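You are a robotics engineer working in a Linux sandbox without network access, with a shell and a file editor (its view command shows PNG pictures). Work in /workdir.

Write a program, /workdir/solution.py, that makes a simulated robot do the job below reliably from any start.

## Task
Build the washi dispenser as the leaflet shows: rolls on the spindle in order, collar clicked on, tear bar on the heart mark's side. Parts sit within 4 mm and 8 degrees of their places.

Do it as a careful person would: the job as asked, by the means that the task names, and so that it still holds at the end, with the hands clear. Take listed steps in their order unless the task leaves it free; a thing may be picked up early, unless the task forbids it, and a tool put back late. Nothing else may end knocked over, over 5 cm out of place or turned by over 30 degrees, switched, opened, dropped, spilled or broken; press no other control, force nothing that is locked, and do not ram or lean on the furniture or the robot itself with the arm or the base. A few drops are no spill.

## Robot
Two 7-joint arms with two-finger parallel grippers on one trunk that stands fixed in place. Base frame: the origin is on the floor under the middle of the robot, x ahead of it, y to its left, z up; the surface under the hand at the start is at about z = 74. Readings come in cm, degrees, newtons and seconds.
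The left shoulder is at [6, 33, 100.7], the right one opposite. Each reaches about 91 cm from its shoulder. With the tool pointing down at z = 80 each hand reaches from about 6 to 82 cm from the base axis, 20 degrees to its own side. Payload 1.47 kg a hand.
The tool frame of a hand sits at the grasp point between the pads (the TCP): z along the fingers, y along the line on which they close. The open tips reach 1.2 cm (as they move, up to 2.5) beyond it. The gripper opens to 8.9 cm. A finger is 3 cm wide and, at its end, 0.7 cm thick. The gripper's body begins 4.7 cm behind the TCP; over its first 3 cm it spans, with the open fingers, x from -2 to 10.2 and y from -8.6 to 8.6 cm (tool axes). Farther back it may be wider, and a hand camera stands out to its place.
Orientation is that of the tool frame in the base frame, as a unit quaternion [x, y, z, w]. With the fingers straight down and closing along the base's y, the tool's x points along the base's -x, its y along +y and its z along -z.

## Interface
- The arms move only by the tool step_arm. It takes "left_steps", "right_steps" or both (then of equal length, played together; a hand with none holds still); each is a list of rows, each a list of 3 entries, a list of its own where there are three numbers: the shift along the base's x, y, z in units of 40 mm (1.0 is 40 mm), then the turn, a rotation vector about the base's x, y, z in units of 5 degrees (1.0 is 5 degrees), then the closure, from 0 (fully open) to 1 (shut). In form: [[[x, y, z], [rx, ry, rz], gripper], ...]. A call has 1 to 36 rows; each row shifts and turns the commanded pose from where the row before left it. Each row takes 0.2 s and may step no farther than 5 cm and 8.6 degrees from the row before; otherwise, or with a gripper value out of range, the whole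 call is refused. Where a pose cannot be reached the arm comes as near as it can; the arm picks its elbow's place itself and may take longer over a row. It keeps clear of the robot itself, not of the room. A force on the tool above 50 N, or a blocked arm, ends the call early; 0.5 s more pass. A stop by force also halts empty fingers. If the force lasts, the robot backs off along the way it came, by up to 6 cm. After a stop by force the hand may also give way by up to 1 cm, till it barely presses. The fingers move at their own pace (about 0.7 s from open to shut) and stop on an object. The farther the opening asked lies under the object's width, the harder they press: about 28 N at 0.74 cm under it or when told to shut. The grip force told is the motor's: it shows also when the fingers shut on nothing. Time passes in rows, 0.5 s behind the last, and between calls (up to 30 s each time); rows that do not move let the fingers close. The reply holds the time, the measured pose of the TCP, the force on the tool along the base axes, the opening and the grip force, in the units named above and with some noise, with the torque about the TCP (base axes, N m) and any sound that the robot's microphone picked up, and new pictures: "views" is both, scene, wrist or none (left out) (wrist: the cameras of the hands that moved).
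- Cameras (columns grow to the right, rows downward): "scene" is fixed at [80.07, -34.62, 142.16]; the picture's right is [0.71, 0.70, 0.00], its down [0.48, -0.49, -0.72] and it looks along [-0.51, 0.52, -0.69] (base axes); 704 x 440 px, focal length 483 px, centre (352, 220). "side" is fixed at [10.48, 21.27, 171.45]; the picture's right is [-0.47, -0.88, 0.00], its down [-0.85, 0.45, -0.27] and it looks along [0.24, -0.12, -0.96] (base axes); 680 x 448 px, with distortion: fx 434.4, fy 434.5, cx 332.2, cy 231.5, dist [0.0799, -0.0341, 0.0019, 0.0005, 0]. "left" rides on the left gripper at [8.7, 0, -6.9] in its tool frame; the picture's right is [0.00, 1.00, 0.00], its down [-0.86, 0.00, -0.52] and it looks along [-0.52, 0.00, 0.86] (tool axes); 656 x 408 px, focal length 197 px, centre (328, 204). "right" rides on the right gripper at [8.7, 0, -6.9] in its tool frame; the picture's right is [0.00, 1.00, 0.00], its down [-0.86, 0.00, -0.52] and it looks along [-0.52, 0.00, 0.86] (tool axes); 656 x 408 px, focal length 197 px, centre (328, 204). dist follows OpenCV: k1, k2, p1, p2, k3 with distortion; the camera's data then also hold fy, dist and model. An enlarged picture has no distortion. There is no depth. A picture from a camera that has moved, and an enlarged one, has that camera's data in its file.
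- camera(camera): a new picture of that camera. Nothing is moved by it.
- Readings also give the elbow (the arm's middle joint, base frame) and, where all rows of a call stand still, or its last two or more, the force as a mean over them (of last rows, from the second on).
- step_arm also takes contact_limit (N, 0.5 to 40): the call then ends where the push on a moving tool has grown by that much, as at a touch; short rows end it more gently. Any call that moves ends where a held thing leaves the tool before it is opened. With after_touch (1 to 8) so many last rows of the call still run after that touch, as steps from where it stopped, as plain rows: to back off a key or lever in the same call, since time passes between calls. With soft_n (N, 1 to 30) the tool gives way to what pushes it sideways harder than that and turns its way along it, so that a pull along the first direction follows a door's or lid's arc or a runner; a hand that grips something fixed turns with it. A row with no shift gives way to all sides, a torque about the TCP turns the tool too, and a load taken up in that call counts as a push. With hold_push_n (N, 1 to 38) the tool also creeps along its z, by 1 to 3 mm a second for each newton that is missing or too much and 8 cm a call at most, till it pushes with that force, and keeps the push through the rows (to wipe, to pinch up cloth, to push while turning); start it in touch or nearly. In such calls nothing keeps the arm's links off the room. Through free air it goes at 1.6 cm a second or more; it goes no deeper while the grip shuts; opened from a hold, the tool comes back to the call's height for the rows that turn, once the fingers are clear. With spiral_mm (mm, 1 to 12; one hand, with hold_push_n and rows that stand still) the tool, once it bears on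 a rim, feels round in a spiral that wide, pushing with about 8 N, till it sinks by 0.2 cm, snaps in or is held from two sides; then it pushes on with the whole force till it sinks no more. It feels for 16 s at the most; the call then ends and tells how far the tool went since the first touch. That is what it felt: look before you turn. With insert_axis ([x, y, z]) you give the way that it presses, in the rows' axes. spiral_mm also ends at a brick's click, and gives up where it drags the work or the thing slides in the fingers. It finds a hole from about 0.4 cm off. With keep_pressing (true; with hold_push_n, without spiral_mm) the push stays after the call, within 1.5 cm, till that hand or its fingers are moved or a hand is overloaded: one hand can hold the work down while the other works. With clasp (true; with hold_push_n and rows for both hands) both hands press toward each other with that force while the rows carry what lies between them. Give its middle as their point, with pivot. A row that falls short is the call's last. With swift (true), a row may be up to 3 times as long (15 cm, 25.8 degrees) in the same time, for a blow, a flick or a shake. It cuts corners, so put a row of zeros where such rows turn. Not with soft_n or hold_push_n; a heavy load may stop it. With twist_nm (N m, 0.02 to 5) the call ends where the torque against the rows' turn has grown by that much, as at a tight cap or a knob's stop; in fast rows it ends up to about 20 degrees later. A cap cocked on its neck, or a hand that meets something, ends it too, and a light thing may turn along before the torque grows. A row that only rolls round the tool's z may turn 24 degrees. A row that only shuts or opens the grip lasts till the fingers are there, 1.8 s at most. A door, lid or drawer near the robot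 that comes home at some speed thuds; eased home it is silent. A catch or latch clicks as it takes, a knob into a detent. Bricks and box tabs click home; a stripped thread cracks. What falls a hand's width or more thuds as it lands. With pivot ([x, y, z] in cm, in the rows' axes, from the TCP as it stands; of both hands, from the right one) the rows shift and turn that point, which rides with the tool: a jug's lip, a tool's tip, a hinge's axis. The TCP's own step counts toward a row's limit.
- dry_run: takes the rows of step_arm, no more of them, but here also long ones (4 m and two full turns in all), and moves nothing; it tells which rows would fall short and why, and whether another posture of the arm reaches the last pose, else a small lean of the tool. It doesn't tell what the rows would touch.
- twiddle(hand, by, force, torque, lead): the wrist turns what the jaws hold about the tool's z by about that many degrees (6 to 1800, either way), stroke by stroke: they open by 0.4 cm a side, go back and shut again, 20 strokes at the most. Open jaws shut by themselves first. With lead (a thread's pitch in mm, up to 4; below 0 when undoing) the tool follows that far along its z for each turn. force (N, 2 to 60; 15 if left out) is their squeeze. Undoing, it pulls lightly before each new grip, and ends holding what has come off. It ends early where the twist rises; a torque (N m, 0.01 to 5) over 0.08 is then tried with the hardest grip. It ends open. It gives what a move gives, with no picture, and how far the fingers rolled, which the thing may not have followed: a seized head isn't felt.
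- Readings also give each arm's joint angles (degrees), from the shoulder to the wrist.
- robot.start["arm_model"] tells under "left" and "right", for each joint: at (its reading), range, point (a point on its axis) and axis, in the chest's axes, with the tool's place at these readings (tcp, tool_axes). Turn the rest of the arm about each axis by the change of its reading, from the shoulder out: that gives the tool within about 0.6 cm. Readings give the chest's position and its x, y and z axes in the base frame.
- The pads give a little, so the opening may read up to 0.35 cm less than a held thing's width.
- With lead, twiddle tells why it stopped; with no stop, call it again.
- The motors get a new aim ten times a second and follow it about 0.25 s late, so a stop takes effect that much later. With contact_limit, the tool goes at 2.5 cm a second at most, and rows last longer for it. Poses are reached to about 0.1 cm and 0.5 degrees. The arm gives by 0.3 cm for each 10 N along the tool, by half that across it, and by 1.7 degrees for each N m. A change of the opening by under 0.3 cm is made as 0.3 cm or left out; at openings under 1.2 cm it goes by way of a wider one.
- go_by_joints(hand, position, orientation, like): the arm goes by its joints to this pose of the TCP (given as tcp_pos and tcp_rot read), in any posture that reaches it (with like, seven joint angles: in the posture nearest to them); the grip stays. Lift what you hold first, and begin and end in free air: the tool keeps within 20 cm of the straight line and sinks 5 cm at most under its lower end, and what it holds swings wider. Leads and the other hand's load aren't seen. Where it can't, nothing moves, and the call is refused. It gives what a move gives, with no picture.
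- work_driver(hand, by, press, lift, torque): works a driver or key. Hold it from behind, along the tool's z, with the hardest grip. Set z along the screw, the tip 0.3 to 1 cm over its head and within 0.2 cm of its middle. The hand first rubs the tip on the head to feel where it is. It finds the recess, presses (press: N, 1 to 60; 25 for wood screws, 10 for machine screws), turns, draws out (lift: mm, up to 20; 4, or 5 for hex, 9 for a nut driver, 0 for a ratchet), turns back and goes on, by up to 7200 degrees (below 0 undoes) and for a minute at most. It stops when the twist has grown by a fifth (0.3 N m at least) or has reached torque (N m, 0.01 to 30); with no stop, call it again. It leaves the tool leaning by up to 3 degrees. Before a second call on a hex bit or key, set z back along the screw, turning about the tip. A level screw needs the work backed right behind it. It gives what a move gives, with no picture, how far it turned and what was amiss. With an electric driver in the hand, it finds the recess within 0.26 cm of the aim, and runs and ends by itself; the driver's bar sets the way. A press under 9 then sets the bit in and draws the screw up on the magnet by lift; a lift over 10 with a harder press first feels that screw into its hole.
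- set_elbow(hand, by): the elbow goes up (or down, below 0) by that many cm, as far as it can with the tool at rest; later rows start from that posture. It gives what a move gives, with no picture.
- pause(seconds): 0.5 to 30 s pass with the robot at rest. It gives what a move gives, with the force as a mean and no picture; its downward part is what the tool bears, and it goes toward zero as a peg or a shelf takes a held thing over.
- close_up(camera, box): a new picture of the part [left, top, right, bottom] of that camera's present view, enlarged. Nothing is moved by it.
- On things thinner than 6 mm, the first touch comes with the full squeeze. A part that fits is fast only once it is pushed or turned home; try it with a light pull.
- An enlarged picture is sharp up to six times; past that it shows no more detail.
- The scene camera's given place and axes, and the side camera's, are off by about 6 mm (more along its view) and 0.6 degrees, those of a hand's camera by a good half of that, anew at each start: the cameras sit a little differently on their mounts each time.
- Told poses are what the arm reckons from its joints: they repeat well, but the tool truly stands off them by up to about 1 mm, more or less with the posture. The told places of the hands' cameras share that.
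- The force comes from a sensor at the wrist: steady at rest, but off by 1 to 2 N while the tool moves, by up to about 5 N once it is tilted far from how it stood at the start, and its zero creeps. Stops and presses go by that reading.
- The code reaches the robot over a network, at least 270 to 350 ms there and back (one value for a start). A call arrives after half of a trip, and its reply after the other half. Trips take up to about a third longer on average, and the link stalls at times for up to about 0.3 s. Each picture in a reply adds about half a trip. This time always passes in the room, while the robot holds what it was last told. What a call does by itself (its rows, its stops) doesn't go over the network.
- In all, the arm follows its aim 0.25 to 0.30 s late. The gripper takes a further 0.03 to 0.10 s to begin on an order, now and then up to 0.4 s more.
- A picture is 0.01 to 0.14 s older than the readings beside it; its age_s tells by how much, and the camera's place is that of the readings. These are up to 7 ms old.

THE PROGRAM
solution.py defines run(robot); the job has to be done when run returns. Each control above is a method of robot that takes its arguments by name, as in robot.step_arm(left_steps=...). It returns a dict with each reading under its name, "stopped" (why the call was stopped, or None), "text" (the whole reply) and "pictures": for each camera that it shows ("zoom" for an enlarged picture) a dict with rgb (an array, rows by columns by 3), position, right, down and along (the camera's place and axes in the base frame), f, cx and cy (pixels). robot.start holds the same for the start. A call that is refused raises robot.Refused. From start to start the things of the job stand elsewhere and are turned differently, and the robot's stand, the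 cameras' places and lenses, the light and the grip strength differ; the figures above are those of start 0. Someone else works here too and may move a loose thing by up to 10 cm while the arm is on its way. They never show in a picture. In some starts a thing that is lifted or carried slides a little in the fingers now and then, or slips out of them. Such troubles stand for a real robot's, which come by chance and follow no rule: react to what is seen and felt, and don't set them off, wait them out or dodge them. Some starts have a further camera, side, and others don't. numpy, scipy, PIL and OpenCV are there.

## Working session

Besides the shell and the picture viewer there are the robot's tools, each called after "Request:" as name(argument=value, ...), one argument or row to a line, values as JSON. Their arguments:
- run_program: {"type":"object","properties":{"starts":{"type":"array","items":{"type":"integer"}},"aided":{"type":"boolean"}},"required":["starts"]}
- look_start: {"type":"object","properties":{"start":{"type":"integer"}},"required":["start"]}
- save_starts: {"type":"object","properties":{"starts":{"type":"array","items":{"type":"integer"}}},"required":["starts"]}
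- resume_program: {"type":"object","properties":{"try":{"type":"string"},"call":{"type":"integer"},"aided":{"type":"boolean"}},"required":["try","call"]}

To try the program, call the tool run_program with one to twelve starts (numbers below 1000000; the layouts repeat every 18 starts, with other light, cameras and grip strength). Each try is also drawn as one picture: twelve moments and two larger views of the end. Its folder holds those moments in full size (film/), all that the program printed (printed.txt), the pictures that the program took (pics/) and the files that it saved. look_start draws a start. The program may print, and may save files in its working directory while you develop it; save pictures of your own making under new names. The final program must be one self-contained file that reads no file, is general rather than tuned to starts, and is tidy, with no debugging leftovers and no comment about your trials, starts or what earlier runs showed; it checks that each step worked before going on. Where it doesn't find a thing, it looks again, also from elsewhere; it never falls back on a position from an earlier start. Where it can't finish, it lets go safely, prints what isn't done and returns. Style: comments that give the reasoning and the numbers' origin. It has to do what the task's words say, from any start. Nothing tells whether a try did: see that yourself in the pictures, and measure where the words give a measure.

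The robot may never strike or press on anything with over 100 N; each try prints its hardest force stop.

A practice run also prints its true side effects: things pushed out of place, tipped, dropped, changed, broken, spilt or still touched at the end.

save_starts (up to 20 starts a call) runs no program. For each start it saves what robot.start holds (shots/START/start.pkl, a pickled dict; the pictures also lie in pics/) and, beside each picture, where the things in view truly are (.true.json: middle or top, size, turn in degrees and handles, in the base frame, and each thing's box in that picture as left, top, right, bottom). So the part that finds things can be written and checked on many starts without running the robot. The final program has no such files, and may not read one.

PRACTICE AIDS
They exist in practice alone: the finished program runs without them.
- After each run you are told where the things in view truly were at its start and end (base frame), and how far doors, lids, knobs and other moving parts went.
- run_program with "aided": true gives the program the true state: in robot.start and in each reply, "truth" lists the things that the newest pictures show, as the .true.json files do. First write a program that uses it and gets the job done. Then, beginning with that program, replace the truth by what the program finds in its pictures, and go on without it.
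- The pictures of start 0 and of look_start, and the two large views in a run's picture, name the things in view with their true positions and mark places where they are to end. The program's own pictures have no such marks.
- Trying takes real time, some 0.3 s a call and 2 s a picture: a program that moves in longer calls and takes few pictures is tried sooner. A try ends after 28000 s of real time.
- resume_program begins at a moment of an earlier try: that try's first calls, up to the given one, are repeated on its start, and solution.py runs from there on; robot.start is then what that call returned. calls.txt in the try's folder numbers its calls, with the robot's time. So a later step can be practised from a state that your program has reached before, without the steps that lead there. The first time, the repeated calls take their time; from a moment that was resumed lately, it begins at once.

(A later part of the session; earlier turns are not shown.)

View /workdir/v/a.png

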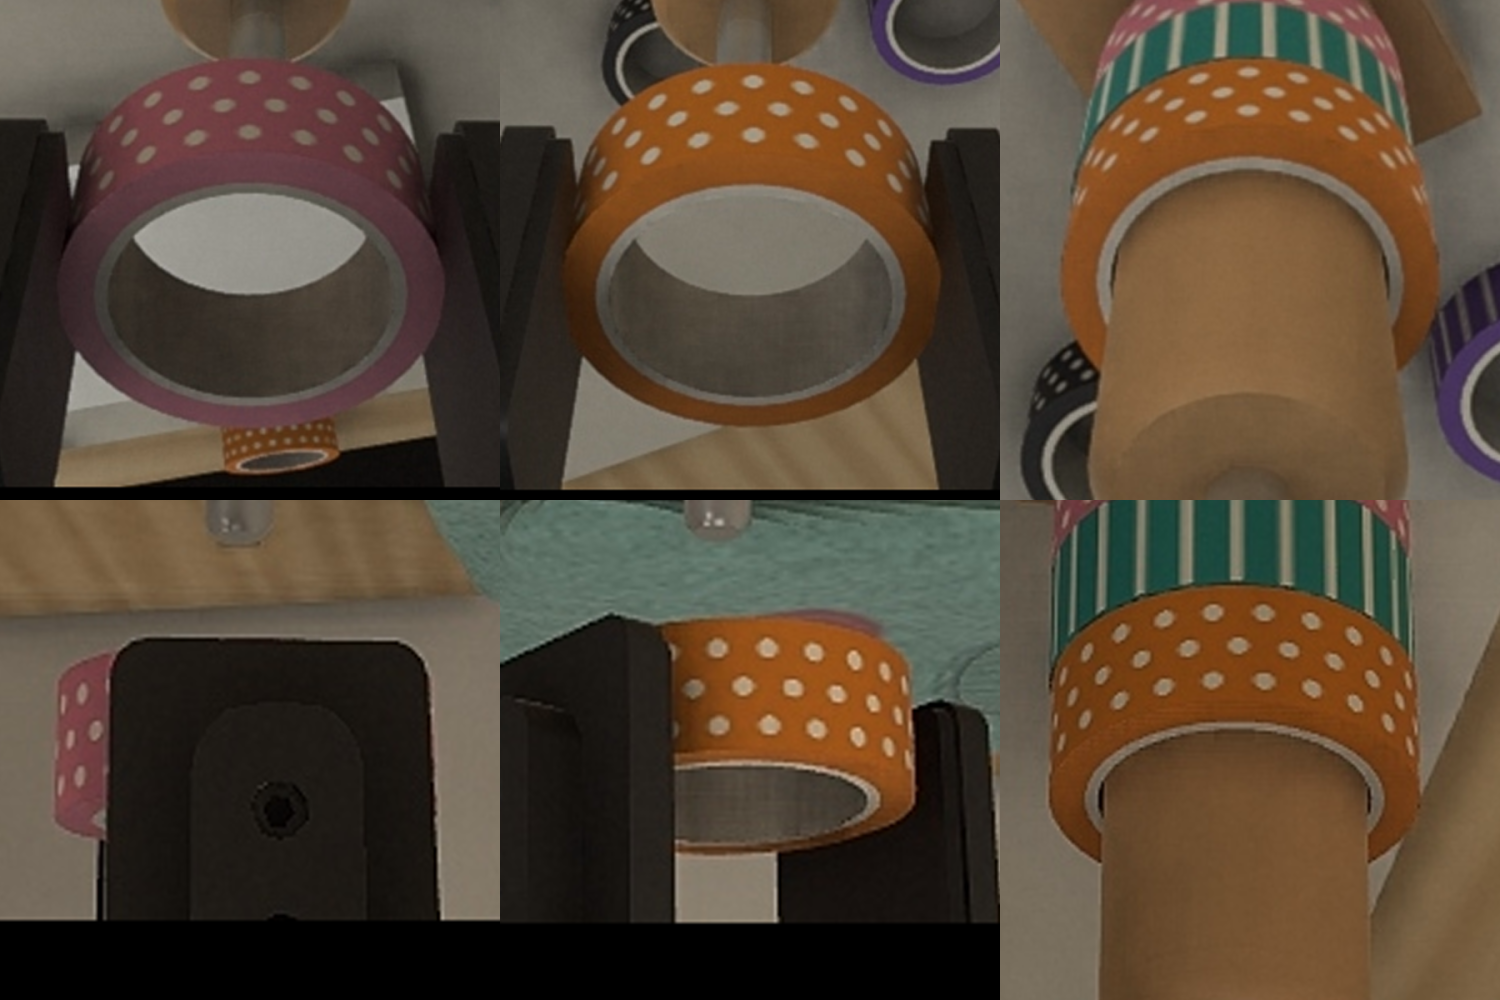

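```bash
cd /workdir; ls; wc -l src/*.py dev/*.py; cat src/10_geometry.py src/20_parts.py
```

```text
dev
log.txt
mk.sh
mont.py
pics
runs
shots
solution.py
src
start0
tr.py
v
   237 src/10_geometry.py
    84 src/20_parts.py
   272 src/30_vision.py
   217 src/40_arm.py
    90 src/45_kinds.py
   144 src/50_place.py
   213 src/60_survey.py
   479 src/70_job.py
    25 dev/cal.py
    10 dev/env.py
    15 dev/fake.py
    61 dev/lib0.py
    35 dev/meas.py
    11 dev/n.py
    69 dev/pfit.py
     8 dev/r2.py
    10 dev/rec.py
    19 dev/rects.py
    17 dev/t1.py
     6 dev/t10.py
    47 dev/t11.py
     1 dev/t12.py
    10 dev/t13.py
    16 dev/t14.py
    10 dev/t15.py
     7 dev/t2.py
     8 dev/t3.py
    19 dev/t4.py
     9 dev/t5.py
    18 dev/t6.py
    28 dev/t7.py
    18 dev/t8.py
    20 dev/t9.py
    92 dev/tail.py
    22 dev/tail_survey.py
  2347 total
import copy
import functools
import heapq
import itertools

import cv2
import numpy as np
from scipy.spatial.transform import Rotation

# ------------------------------------------------------------------ frames
# Lengths are in cm and angles in degrees. A pose is a 4 x 4 matrix.

X, Y, Z = np.eye(3)


def unit(v):
    return v / np.maximum(np.linalg.norm(v, axis=-1, keepdims=True), 1e-9)


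def turn(rotvec):
    return Rotation.from_rotvec(np.array(rotvec, float), degrees=True).as_matrix()


def rotvec(R):
    return Rotation.from_matrix(R[:3, :3]).as_rotvec(degrees=True)


def pose(position=(0, 0, 0), R=np.eye(3)):
    T = np.eye(4)
    T[:3, :3], T[:3, 3] = R, position
    return T


def inv(T):
    return pose(-T[:3, :3].T @ T[:3, 3], T[:3, :3].T)


def carry(T, points):
    """Points of the frame T, told in the frame in which T is given."""
    return np.asarray(points, float) @ T[:3, :3].T + T[:3, 3]


def shifted(T, by):
    return pose(by) @ T


def nudged(T, change):
    """T after a shift and a turn (six numbers) in its own axes."""
    return T @ pose(change[:3], turn(change[3:6]))


def angle(a, b):
    return np.degrees(np.arccos(np.clip(unit(a) @ unit(b), -1, 1)))


def heading(v):
    return np.degrees(np.arctan2(v[1], v[0]))


def swing(a, b):
    """The shortest turn that takes direction a to direction b."""
    axis = np.cross(a, b)
    return turn(angle(a, b) * unit(axis if np.linalg.norm(axis) > 1e-9 else np.cross(a, X + 0.1 * Y)))


def apart(A, B):
    """Distance and angle between two poses."""
    return np.linalg.norm(A[:3, 3] - B[:3, 3]), np.linalg.norm(rotvec(inv(A) @ B))


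def between(A, B, share):
    return pose(A[:3, 3] + share * (B[:3, 3] - A[:3, 3]),
                turn(share * rotvec(B[:3, :3] @ A[:3, :3].T)) @ A[:3, :3])


def span(low, high, step):
    """Evenly spaced values from low to high, at most a step apart."""
    return np.linspace(low, high, int(np.ceil((high - low) / step - 1e-9)) + 1)


# ------------------------------------------------------------------ shapes

class Shape:
    """A rigid thing: convex solids (for occlusion and clearance) and the edges that a camera sees.

    An edge point has a tangent and, where one side of it is always the brighter one, a direction
    toward that side. Round parts also have tubes, whose outline depends on where the camera is.
    """

    def __init__(self, spacing=0.15):
        self.spacing = spacing
        self.planes, self.firsts = np.zeros((0, 4)), []     # outward normal and offset; each solid's first
        self.wire = np.zeros((0, 3))                        # points along the solids' own edges
        self.edges, self.tubes = np.zeros((0, 9)), []
        self.stretch = np.ones(3)                           # of the edges alone, for a ring that is squeezed

    def prism(self, outline, low, high, axes=(0, 1, 2)):
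        """The hull of an outline in the first two of the axes, drawn out along the third."""
        a = cv2.convexHull(np.float32(outline))[:, 0].astype(float)
        b = np.roll(a, -1, 0)
        n = unit((b - a) @ [[0, -1], [1, 0]])
        order = np.argsort(axes)
        normals = np.vstack([np.c_[n, np.zeros(len(n))], Z, -Z])[:, order]
        step = 3 * self.spacing
        rim = np.vstack([np.linspace(p, q, int(np.linalg.norm(q - p) / step) + 1, False) for p, q in zip(a, b)])
        wire = [np.c_[rim, np.full(len(rim), z)] for z in (low, high)]
        wire += [np.c_[a, np.full(len(a), z)] for z in span(low, high, step)[1:-1]]
        return self.solids(np.c_[normals, np.r_[(n * a).sum(1), high, -low]], [0], np.vstack(wire)[:, order])

    def solids(self, planes, firsts, wire):
        self.firsts = self.firsts + [len(self.planes) + first for first in firsts]
        self.planes, self.wire = np.vstack([self.planes, planes]), np.vstack([self.wire, wire])
        self.middle = (self.wire.min(0) + self.wire.max(0)) / 2
        self.radius = np.linalg.norm(self.wire - self.middle, axis=1).max()
        return self

    def box(self, x, y, z):
        return self.prism(list(itertools.product(x, y)), *z)

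    def rod(self, radius, low, high, outlined=True):
        t = np.linspace(0, 2 * np.pi, 20, endpoint=False)
        if outlined:
            self.tubes.append((radius, low, high))
        return self.prism(radius * np.c_[np.cos(t), np.sin(t)], low, high)

    def line(self, a, b, bright=(0, 0, 0)):
        a, b = np.array(a, float), np.array(b, float)
        count = max(2, round(np.linalg.norm(b - a) / self.spacing))
        points = a + np.outer((np.arange(count) + 0.5) / count, b - a)
        self.edges = np.vstack([self.edges, np.c_[points, np.tile(np.r_[unit(b - a), bright], (count, 1))]])
        return self

    def frame(self, x, y, z, bright=0):
        """A level rectangle; bright is 1 if it is brighter outside, -1 if inside."""
        c = np.array([(x[0], y[0], z), (x[1], y[0], z), (x[1], y[1], z), (x[0], y[1], z)], float)
        for a, b in zip(c, np.roll(c, -1, 0)):
            self.line(a, b, bright * unit(np.cross(b - a, Z)))
        return self

    def circle(self, radius, z, bright=0):
        t = np.linspace(0, 2 * np.pi, max(24, round(2 * np.pi * radius / self.spacing)), endpoint=False)
        out = np.c_[np.cos(t), np.sin(t), 0 * t]
        self.edges = np.vstack([self.edges, np.c_[radius * out + z * Z, np.cross(Z, out), bright * out]])
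        return self

    def joined(self, other, T):
        """This shape with another one set at T in it. Outlines of round parts are kept only about z."""
        both, R = copy.copy(self), T[:3, :3]
        normals = other.planes[:, :3] @ R.T
        both.solids(np.c_[normals, other.planes[:, 3] + normals @ T[:3, 3]], other.firsts, carry(T, other.wire))
        both.edges = np.vstack([self.edges, np.c_[carry(T, other.edges[:, :3]), other.edges[:, 3:6] @ R.T,
                                                  other.edges[:, 6:] @ R.T]])
        if R[2, 2] > 0.99:
            both.tubes = self.tubes + [(radius, low + T[2, 3], high + T[2, 3]) for radius, low, high in other.tubes]
        return both

    def squeezed(self, share):
        """This round shape as an oval: narrower by that share along y, and nearly as much wider along x."""
        oval = copy.copy(self)
        oval.stretch = np.array([1 + 0.9 * share, 1 - share, 1])
        return oval

    def outline(self, eye):
        """The edge points that show from eye (in the shape's frame), with the tubes' outlines."""
        eye = eye / self.stretch
        # The markings on a face run together where it is seen at a graze.
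        facing = np.abs((np.cross(self.edges[:, 3:6], self.edges[:, 6:]) * unit(eye - self.edges[:, :3])).sum(1))
        rows, distance = [self.edges[(facing > 0.2) | ~self.edges[:, 6:].any(1)]], np.hypot(eye[0], eye[1])
        for radius, low, high in self.tubes:
            if distance > 1.5 * radius:
                z = span(low, high, self.spacing)[1:-1]
                for side in (-1, 1):
                    t = np.arctan2(eye[1], eye[0]) + side * np.arccos(radius / distance)
                    row = [radius * np.cos(t), radius * np.sin(t), 0, 0, 0, 1, 0, 0, 0]
                    rows.append(row + np.outer(z, np.eye(9)[2]))
        rows = np.vstack(rows)
        return rows[~self.hides(rows[:, :3], eye, -0.012)] * np.tile(self.stretch, 3)

    def hides(self, points, eye, grow):
        """Which of the points the solids, grown by that much, hide from eye."""
        room = self.planes[:, 3] + grow - points @ self.planes[:, :3].T
        rate = (eye - points) @ self.planes[:, :3].T
        rate[np.abs(rate) < 1e-9] = 1e-9
        enter = np.maximum.reduceat(np.where(rate < 0, room / rate, 0), self.firsts, 1)
        leave = np.minimum.reduceat(np.where(rate > 0, room / rate, 1), self.firsts, 1)
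        return (np.maximum(enter, 0) < np.minimum(leave, 1)).any(1)

    def distance(self, points):
        """Distance of each point from the solids; a little short near their corners."""
        beyond = points @ self.planes[:, :3].T - self.planes[:, 3]
        return np.maximum.reduceat(beyond, self.firsts, 1).min(1)


def gap(these, those, enough=3.0):
    """The least distance between two lists of (shape, pose), counted no farther than enough."""
    for (a, A), (b, B) in itertools.product(these, those):
        a_in_b = inv(B) @ A
        if b.distance(carry(a_in_b, [a.middle]))[0] > a.radius + enough:
            continue
        for one, other, T in ((a, b, a_in_b), (b, a, inv(a_in_b))):
            points = carry(T, one.wire)
            points = points[((points - other.middle) ** 2).sum(1) < (other.radius + enough) ** 2]
            if len(points):
                enough = min(enough, other.distance(points).min())
        if enough < 0:
            break
    return enough


def in_sight(points, eye, screens):
    """Which of the points none of the screens, a list of (shape, pose), hides from eye."""
    seen = np.ones(len(points), bool)
    for shape, T in screens:
        back = inv(T)
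        ends, start = carry(back, points[seen]), carry(back, eye)
        rays = unit(ends - start)
        if (np.linalg.norm(np.cross(rays, shape.middle - start), axis=1) < shape.radius).any():
            seen[seen] = ~shape.hides(ends, start, 0.04)
    return seen


def cheapest(candidates):
    """Best-first search; returns the best candidate's result, or None.

    A candidate is a generator that yields the costs it runs into, test by test, and returns its result.
    So the slow tests are spent on the promising ones alone.
    """
    heap = [(0.0, k, candidate) for k, candidate in enumerate(candidates)]
    while heap:
        cost, k, candidate = heapq.heappop(heap)
        try:
            cost += next(candidate)
        except StopIteration as end:
            return end.value
        if cost < np.inf:
            heapq.heappush(heap, (cost, k, candidate))
    return None


# ------------------------------------------------------------------ the kit
# All measures of the kit were taken from calibrated close-ups of its parts.

TABLE_Z = 74.0          # given with the robot
BOARD_Z = TABLE_Z + 1   # the kit's board is 1 cm thick

# Spindle: z runs from the flange to the long pin, the origin is in the middle.
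PIN_END, FLANGE_FOOT, FLANGE_TOP, BARREL_END = 6.5, -5.15, -3.95, 3.95
PIN_R, BARREL_R, FLANGE_R = 0.4, 1.5, 1.9
SPINDLE = (Shape().rod(PIN_R, -PIN_END + 0.05, FLANGE_FOOT).rod(FLANGE_R, FLANGE_FOOT + 0.06, FLANGE_TOP - 0.06)
           .rod(BARREL_R, FLANGE_TOP, BARREL_END - 0.2).rod(BARREL_R - 0.2, FLANGE_TOP, BARREL_END, False)
           .rod(PIN_R, BARREL_END, PIN_END - 0.05)
           .circle(FLANGE_R, FLANGE_FOOT + 0.06).circle(FLANGE_R, FLANGE_TOP - 0.06)
           .circle(BARREL_R, BARREL_END - 0.2).circle(BARREL_R - 0.2, BARREL_END)
           .circle(PIN_R - 0.03, PIN_END - 0.02).circle(PIN_R - 0.03, 0.02 - PIN_END))

# Roll and collar: z is the axis. A roll's white core shows as a bright ring on both faces.
ROLL_R, ROLL_H, COLLAR_R, COLLAR_H = 2.1, 1.5, 1.9, 1.2
ROLL = Shape().rod(ROLL_R, -ROLL_H / 2, ROLL_H / 2)
COLLAR = Shape().rod(COLLAR_R, -0.5, 0.5).rod(COLLAR_R - 0.1, -COLLAR_H / 2, COLLAR_H / 2, False)
for face in (-1, 1):
    ROLL.circle(1.55, face * 0.75, 1).circle(1.70, face * 0.75, -1).circle(ROLL_R, face * 0.75)
    COLLAR.circle(0.43, face * 0.6, 1).circle(1.8, face * 0.6, -1).circle(COLLAR_R, face * 0.5)

# Cheek: a 0.6 cm plate in the x-z plane, the origin at the root of its tab, the bar's slit toward -x.
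TAB, CHEEK_T, CHEEK_TOP = 1.45, 0.6, 5.3
NOTCH_X, NOTCH_Z, SLIT_X, SLIT_Z, SLIT_TOP = 1.35, 3.6, -3.05, 2.22, 3.5
CHEEK_OUTLINE = [(-2.5, 0), (-4.25, 0), (-4.25, 3.27), (-4.0, 3.5), (-3.36, 3.5), (-3.21, 3.3), (-3.21, 2.22),
                 (-2.88, 2.22), (-2.88, 3.3), (-2.68, 3.56), (-0.45, 5.3), (0.62, 5.3), (0.92, 4.8), (0.92, 3.6),
                 (1.78, 3.6), (1.78, 4.8), (2.08, 5.3), (3.16, 5.3), (4.35, 3.2), (4.35, 0), (2.5, 0),
                 (2.5, -1.3), (2.37, -1.45), (-2.37, -1.45), (-2.5, -1.3)]
CHEEK = Shape()
for piece in (CHEEK_OUTLINE[1:6] + [(-3.21, 0)], CHEEK_OUTLINE[8:13] + [(0.92, 0), (-2.88, 0)],
              CHEEK_OUTLINE[15:20] + [(1.78, 0)], CHEEK_OUTLINE[20:] + [(-2.5, 2.22), (2.5, 2.22)],
              [(-4.25, 0), (-4.25, 2.22), (0, 3.6), (1.78, 3.6), (4.35, 0)]):
    CHEEK.prism(piece, -CHEEK_T / 2, CHEEK_T / 2, (0, 2, 1))
for (x0, z0), (x1, z1) in zip(CHEEK_OUTLINE, np.roll(CHEEK_OUTLINE, -1, 0)):
    for y in (-CHEEK_T / 2, CHEEK_T / 2):
        CHEEK.line((x0, y, z0), (x1, y, z1))
    CHEEK.line((x0, -0.24, z0), (x0, 0.24, z0))

# Tear bar: long in x, thin in y, the origin in the middle.
BAR_L, BAR_T, BAR_H = 12.8, 0.3, 2.2
BAR = Shape().box((-6.4, 6.4), (-0.15, 0.15), (-1.1, 1.1))
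for face in (-1, 1):
    BAR.frame((-6.4, 6.4), (-0.15, 0.15), face * 1.1)
    for y in (-0.15, 0.15):
        BAR.line((face * 6.4, y, -1.1), (face * 6.4, y, 1.1))

# Base: the origin in the middle of its top, the heart on its -x side, a slot for a cheek at each end.
BASE_H, SLOT_Y = 2.0, 5.55
BASE = Shape(0.25).box((-5.2, 5.2), (-7.2, 7.2), (-BASE_H, -0.04)).frame((-5.2, 5.2), (-7.2, 7.2), 0, -1)
for y in (-SLOT_Y, SLOT_Y):
    BASE.frame((-2.52, 2.52), (y - 0.32, y + 0.32), -0.04, 1)

# The stand, whose hole holds the spindle upright; the origin in the middle of its top.
STAND = Shape().box((-2.5, 2.5), (-2.5, 2.5), (-1.8, -0.06)).frame((-2.49, 2.49), (-2.49, 2.49), -0.01)
STAND.circle(0.43, -0.06, 1)
ON_STAND = pose(-FLANGE_FOOT * Z)      # the spindle in it

# The board with the stand, the cheeks' rack and the bar's rests; the origin in the middle of its top.
STAND_ON_BOARD = pose((10, -5.5, 1.8))
RACK_SLOTS = [pose((x, 19.5, 1.75), turn(-90 * Z)) for x in (-3, -9)]
BAR_REST = pose((6.5, 19, 1.5), turn(90 * Z))
HOLDERS = [Shape(0.25).box(x, y, (0, top)) for x, y, top in
           (((-11, -1), (15, 24), 1.7), ((4.5, 8.5), (14.2, 15.8), 1.3), ((4.5, 8.5), (22.2, 23.8), 1.3))]
BOARD = (Shape(0.5).box((-15, 15), (-28, 28), (-1, 0)).frame((-15, 15), (-28, 28), 0)
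         .frame((-11, -1), (15, 24), 1.7).frame((7.5, 12.5), (-8, -3), 1.8))

# The leaflet, a sheet 42 cm wide that leans back by 30 degrees; the origin in the middle of its foot.
LEAFLET = Shape(0.6).prism([(0, 0), (15.3, 26.5), (19.3, 0)], -21, 21, (0, 2, 1))
LEAFLET.line((0, -21, 0.3), (0, 21, 0.3))
for y in (-21, 21):
    LEAFLET.line((0, y, 0), (11.5, y, 20))

# The table, and the room to leave to other people's things beside the board's far corners.
TABLE = Shape(20).box((0, 120), (-80, 80), (TABLE_Z - 5, TABLE_Z))
NEIGHBOURS = [Shape(0.6).box((8, 35), (31, 55), (-1, 9)), Shape(0.6).box((9, 30), (-52, -30.5), (-1, 3.5))]

# The leaflet's steps 2 to 6, from the flange up, with each roll's colour relative to its white core.
ROLL_COLOURS = {"pink": (0.94, 0.61, 0.74), "teal": (0.25, 0.64, 0.65), "orange": (0.95, 0.59, 0.30),
                "purple": (0.54, 0.43, 0.76), "black": (0.29, 0.29, 0.32)}
```

```bash
cd /workdir; cat src/30_vision.py
```

```text
# ------------------------------------------------------------------ seeing
# Things are found by their edges: a shape's edge points are projected into a picture, and its
# pose is changed till they lie on the picture's edges. That holds under any light and colour cast.

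class View:
    """A hand camera's picture, with the camera's pose and what stood in front of it at the time."""

    def __init__(self, picture, mount, screens=()):
        axes = np.c_[picture["right"], picture["down"], picture["along"]]
        self.told = pose(picture["position"], Rotation.from_matrix(axes).as_matrix())
        self.pose = self.told @ mount
        self.f = picture["f"]
        self.centre = np.array([picture["cx"], picture["cy"]]) - 0.5
        self.screens = list(screens)
        self.rgb = cv2.GaussianBlur(np.float32(picture["rgb"]), (0, 0), 0.8)
        self.size = np.array(self.rgb.shape[1::-1])
        self.slopes = [cv2.Sobel(self.rgb, cv2.CV_32F, k, 1 - k, scale=1 / 8) for k in (1, 0)]
        # Most of a picture is plain, so the median slope is its grain.
        self.faint = 1.0 + 2 * np.median(np.linalg.norm(self.slopes[0], axis=2))

    @property
    def eye(self):
        return self.pose[:3, 3]

    def project(self, points):
        q = carry(inv(self.pose), points)
        return self.f * q[..., :2] / np.maximum(q[..., 2:], 0.1) + self.centre

    def shows(self, points, others=()):
        """Which of the points are in the picture and not hidden."""
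        pixels = self.project(points)
        seen = ((pixels > 3) & (pixels < self.size - 4)).all(1)
        seen[seen] = in_sight(points[seen], self.eye, self.screens + list(others))
        return seen

    def colours(self, points):
        return sample(self.rgb, self.project(points)[None])[0]

    def trace(self, shape, T, others=None):
        """A shape's edge points (in its own frame), their pixels, normals and brighter sides."""
        edges = shape.outline(carry(inv(T), self.eye))
        if others is not None:
            edges = edges[self.shows(carry(T, edges[:, :3]), others)]
        pixels, ahead, beside = (self.project(carry(T, edges[:, :3] + 0.01 * step))
                                 for step in (0, edges[:, 3:6], edges[:, 6:]))
        normals = unit(ahead - pixels) @ [[0, 1], [-1, 0]]
        bright = np.sign(((beside - pixels) * normals).sum(1)) * edges[:, 6:].any(1)
        return edges[:, :3], pixels, normals, bright

    def pull(self, points, normals):
        """How many pixels each point moves along its normal for a cm of each direction."""
        q = carry(inv(self.pose), points)
        inward = -(q[:, :2] * normals).sum(1) / q[:, 2]
        return (self.f / q[:, 2:] * np.c_[normals, inward]) @ self.pose[:3, :3].T

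    def peaks(self, pixels, normals, bright, reach):
        """Strength (0 to 1) and exact offset of the edges found along each normal, a column a pixel."""
        steps = np.arange(-reach - 1, reach + 2)
        tangents = normals @ [[0, -1], [1, 0]]
        rays = pixels[:, None] + steps[:, None] * normals[:, None]
        gx, gy = (sum(sample(g, rays + k * tangents[:, None]) for k in (-1.5, 0, 1.5)) / 3 for g in self.slopes)
        across, along = (gx * d[:, :1, None] + gy * d[:, 1:, None] for d in (normals, tangents))
        size = np.linalg.norm(across, axis=2) * (bright[:, None] * across.sum(2) >= 0)
        before, here, after = size[:, :-2], size[:, 1:-1], size[:, 2:]
        clear = np.maximum(here - 1.5 * np.linalg.norm(along, axis=2)[:, 1:-1] - 0.5 * self.faint, 0)
        strength = clear / (clear + self.faint) * (here > before) * (here >= after)
        return strength, steps[1:-1] + 0.5 * (before - after) / np.minimum(before - 2 * here + after, -1e-6)

    def edge_maps(self, slack, known):
        """For 16 directions of slope, and then for 8 of either sign: is there such an edge nearby?

        The edges of the known things, a list of (shape, pose), are left out.
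        """
        maps = np.zeros((24,) + self.rgb.shape[:2], np.float32)
        unknown = np.ones(self.rgb.shape[:2], np.uint8)
        for shape, T in known:
            hull = cv2.convexHull(np.int32(self.project(carry(T, shape.wire)).clip(-5000, 5000)))
            cv2.fillConvexPoly(unknown, hull, 0)
            cv2.polylines(unknown, [hull], True, 0, 5)
        for k in range(8):
            c, s = np.float32([np.cos(k * np.pi / 8), np.sin(k * np.pi / 8)])
            across, along = c * self.slopes[0] + s * self.slopes[1], c * self.slopes[1] - s * self.slopes[0]
            clear = np.maximum(np.linalg.norm(across, axis=2) - 2 * np.linalg.norm(along, axis=2) - self.faint, 0)
            maps[16 + k] = unknown * clear / (clear + 3 * self.faint)
            maps[k] = maps[16 + k] * (across.sum(2) > 0)
            maps[8 + k] = maps[16 + k] - maps[k]
        disc = cv2.getStructuringElement(cv2.MORPH_ELLIPSE, (2 * round(slack) + 1,) * 2)
        maps = np.array([cv2.GaussianBlur(cv2.dilate(m, disc), (0, 0), max(slack / 2, 0.5)) for m in maps])
        maps -= 0.7 * maps[16:].mean(0)     # a pattern has edges of all directions and speaks for nothing
        maps[:, [0, -1]] = maps[:, :, [0, -1]] = 0
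        return maps


def sample(image, pixels):
    return cv2.remap(image, np.float32(pixels), None, cv2.INTER_LINEAR, borderMode=cv2.BORDER_REPLICATE)


def propose(view, shape, stances, area, count, step=0.3, known=()):
    """The likeliest poses, with scores, of a shape that stands in one of its stances somewhere in an area.

    A stance is a pose at x = y = 0; the area is (x from, x to, y from, y to).
    """
    maps = view.edge_maps(0.8 * step * view.f / (view.eye[2] - BOARD_Z), known)
    width, height = view.size
    lens = np.array([[view.f, 0, view.centre[0]], [0, view.f, view.centre[1]], [0, 0, 1]]) @ inv(view.pose)[:3]
    found = []
    # Within a cell of some 10 cm a thing shows the same sides, so its edges are worked out once a cell.
    xs, ys = span(area[0], area[1], 36 * step), span(area[2], area[3], 36 * step)
    for x, y in itertools.product(zip(xs, xs[1:]), zip(ys, ys[1:])):
        places = np.array(list(itertools.product(np.arange(*x, step), np.arange(*y, step), [0])))
        places = places[view.shows(places + (BOARD_Z + 1) * Z)]
        if not len(places):
            continue
        moves = np.float32(places @ lens[:, :3].T)
        scores = []
        for stance in stances:
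            points, _, normals, bright = view.trace(shape, shifted(stance, places.mean(0)))
            some = np.linspace(0, len(points) - 1, 70).astype(int)
            slope = np.round(np.arctan2(normals[:, 1], normals[:, 0]) * 8 / np.pi).astype(int)
            layer = np.where(bright == 0, 16 + slope % 8, (slope + 8 * (bright < 0)) % 16)[some]
            at = np.float32(carry(stance, points[some]) @ lens[:, :3].T + lens[:, 3])
            u, v, w = (moves[:, k, None] + at[:, k] for k in range(3))
            w = np.maximum(w, 0.1)
            u, v = (u / w + 0.5).clip(0, width - 1).astype(np.int32), (v / w + 0.5).clip(0, height - 1).astype(np.int32)
            scores.append(maps.ravel()[(layer * height + v) * width + u].mean(1))
        scores = np.array(scores)
        for _ in range(5):
            stance, place = np.unravel_index(scores.argmax(), scores.shape)
            found.append((scores[stance, place], shifted(stances[stance], places[place])))
            scores[:, np.linalg.norm(places - places[place], axis=1) < 6 * step] = -1
    return distinct(found, 5 * step)[:count]


def distinct(found, spacing):
    """Of a list of (score, pose), the best one in each spot, best first."""
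    best = []
    for score, T in sorted(found, key=lambda item: -item[0]):
        if all(np.linalg.norm(T[:2, 3] - B[:2, 3]) > spacing for _, B in best):
            best.append((score, T))
    return best


class Fit:
    """A shape's pose, as guessed and then as the pictures tell it.

    doubt holds the guess's standard deviations: three shifts and three turns in the given axes
    (the base frame's if left out) about the given point (the shape's origin if left out).
    """

    def __init__(self, shape, guess, doubt, axes=np.eye(3), about=None):
        self.shape, self.guess, self.doubt = shape, guess, np.array(doubt, float)
        self.frame = pose(guess[:3, 3] if about is None else about, axes)
        self.change = np.zeros(6)
        self.matches = []       # for each view: the view, edge points, and the pixels, normals and weights found
        self.count = 0          # how many edge points were in view
        self.score = 0.0        # how much of the shape's edges the pictures bear out, 0 to 1

    @property
    def pose(self):
        return nudged(self.frame, self.change) @ inv(self.frame) @ self.guess

    def leverage(self, view, points, normals):
        """Pixels along the normals for a unit of each of the six changes."""
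        at = carry(self.pose, points)
        return wrench(nudged(self.frame, self.change), at, view.pull(at, normals))

    def search(self, views, others, wide):
        """Try many changes, ever closer round the best ones, for the one that lies on most edges."""
        levers, strengths = [], []
        for view in views:
            points, pixels, normals, bright = view.trace(self.shape, self.pose, others)
            if len(points):
                levers.append(self.leverage(view, points, normals))
                strengths.append(view.peaks(pixels, normals, bright, 90)[0])
        if not levers:
            return
        some = slice(None, None, 1 + sum(map(len, levers)) // 250)
        lever, strength = np.vstack(levers)[some], np.float32(np.vstack(strengths)[some])
        strength[:, [0, -1]] = 0
        doubt = self.doubt * wide
        spread = np.sqrt(((lever * doubt) ** 2).sum(1).mean())
        random = np.random.default_rng(0)
        best = np.zeros((1, 6))
        for blur in np.geomspace(np.clip(spread / 4, 1.2, 12), 1.2, 5):
            soft = np.zeros_like(strength)
            for k in range(-int(2 * blur), int(2 * blur) + 1):
                soft = np.maximum(soft, np.roll(strength, k, 1) * np.exp(-0.5 * (k / blur) ** 2))
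            soft[:, [0, -1]] = 0
            scatter = np.linalg.inv(lever.T @ lever / len(lever) / spread ** 2 * (len(best) > 1) + np.diag(doubt ** -2))
            tries = best[random.integers(len(best), size=4000)]
            tries = np.vstack([best, tries + random.normal(size=tries.shape) @ np.linalg.cholesky(scatter).T])
            columns = (tries @ lever.T + 90.5).clip(0, 180).astype(int)
            scores = soft[np.arange(len(soft)), columns].mean(1) - 0.004 * (((self.change + tries) / self.doubt) ** 2).sum(1)
            best, spread = tries[np.argsort(-scores)[:25]], 1.5 * blur
        self.change = self.change + best[0]

    def match(self, views, others, slack):
        """Pair each edge point with the picture's edge that is strongest and nearest."""
        self.matches, scores = [], []
        for view in views:
            points, pixels, normals, bright = view.trace(self.shape, self.pose, others)
            if len(points):
                strength, offset = view.peaks(pixels, normals, bright, int(3 * slack))
                worth = strength * np.exp(-0.5 * (offset / slack) ** 2)
                pick = np.arange(len(points)), worth.argmax(1)
                self.matches.append((view, points, pixels + offset[pick].clip(-20, 20)[:, None] * normals,
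                                     normals, worth[pick]))
                scores.append(worth[pick])
        self.count = sum(map(len, scores))
        self.score = np.concatenate(scores).sum() / max(self.count, 40) if scores else 0.0

    def settle(self, views, others=()):
        """Search twice, once with shifts alone at first, which is surer where the turn is about right."""
        start, results = self.change, []
        for first in (np.array([1, 1, 1, 0.1, 0.1, 0.1]), 1):
            self.change = start
            for wide in (first, 0.4):
                self.search(views, others, wide)
            for slack in (2.5, 1.8, 1.3):
                self.match(views, others, slack)
                adjust([self])
            self.match(views, others, 1.3)
            results.append((self.score, self.change))
        self.change = max(results, key=lambda result: result[0])[1]
        self.match(views, others, 1.3)
        return self


def wrench(frame, points, pulls):
    """Carry the pulls at points over to shifts (cm) and turns (degrees) of a frame in its own axes."""
    pulls = pulls @ frame[:3, :3]
    return np.c_[pulls, np.radians(np.cross(carry(inv(frame), points), pulls))]


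def adjust(fits, loose=(), view_doubt=1.0, mount_doubt=1e-6):
    """Least squares over the fits' matches; returns the change of the loose views' common mount.

    The loose views' poses may give, each by view_doubt and all together by mount_doubt. So things that
    show in one picture are measured against each other, free of the camera's own error.
    """
    doubt = np.concatenate([fit.doubt for fit in fits] + [np.ones(6) * view_doubt] * len(loose)
                           + [np.ones(6) * mount_doubt])
    x = np.concatenate([fit.change for fit in fits] + [np.zeros(6 * len(loose) + 6)])
    first = [view.pose for view in loose]
    for step in range(10 if loose else 3):
        normal, gradient = np.diag(doubt ** -2), x / doubt ** 2
        for k, fit in enumerate(fits):
            for view, points, pixels, normals, weights in fit.matches:
                at = carry(fit.pose, points)
                miss = ((view.project(at) - pixels) * normals).sum(1)
                J = np.zeros((len(at), len(x)))
                J[:, 6 * k:6 * k + 6] = fit.leverage(view, points, normals)
                if view in loose:
                    j = 6 * (len(fits) + loose.index(view))
                    J[:, j:j + 6] = J[:, -6:] = -wrench(view.pose, at, view.pull(at, normals))
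                # Far misses count for little, once loose views have had a few rounds to move into place.
                weights = weights / (1 + (miss / (30 if loose and step < 3 else 0.8)) ** 2)
                normal += J.T @ (weights[:, None] * J)
                gradient += J.T @ (weights * miss)
        x -= np.linalg.solve(normal, gradient)
        changes = x.reshape(-1, 6)
        for fit, change in zip(fits, changes):
            fit.change = change.copy()
        for view, T, change in zip(loose, first, changes[len(fits):]):
            view.pose = nudged(nudged(T, changes[-1]), change)
    return nudged(np.eye(4), x[-6:])


def best_fit(fits, views, others=()):
    return max((fit.settle(views, others) for fit in fits), key=lambda fit: fit.score)
```

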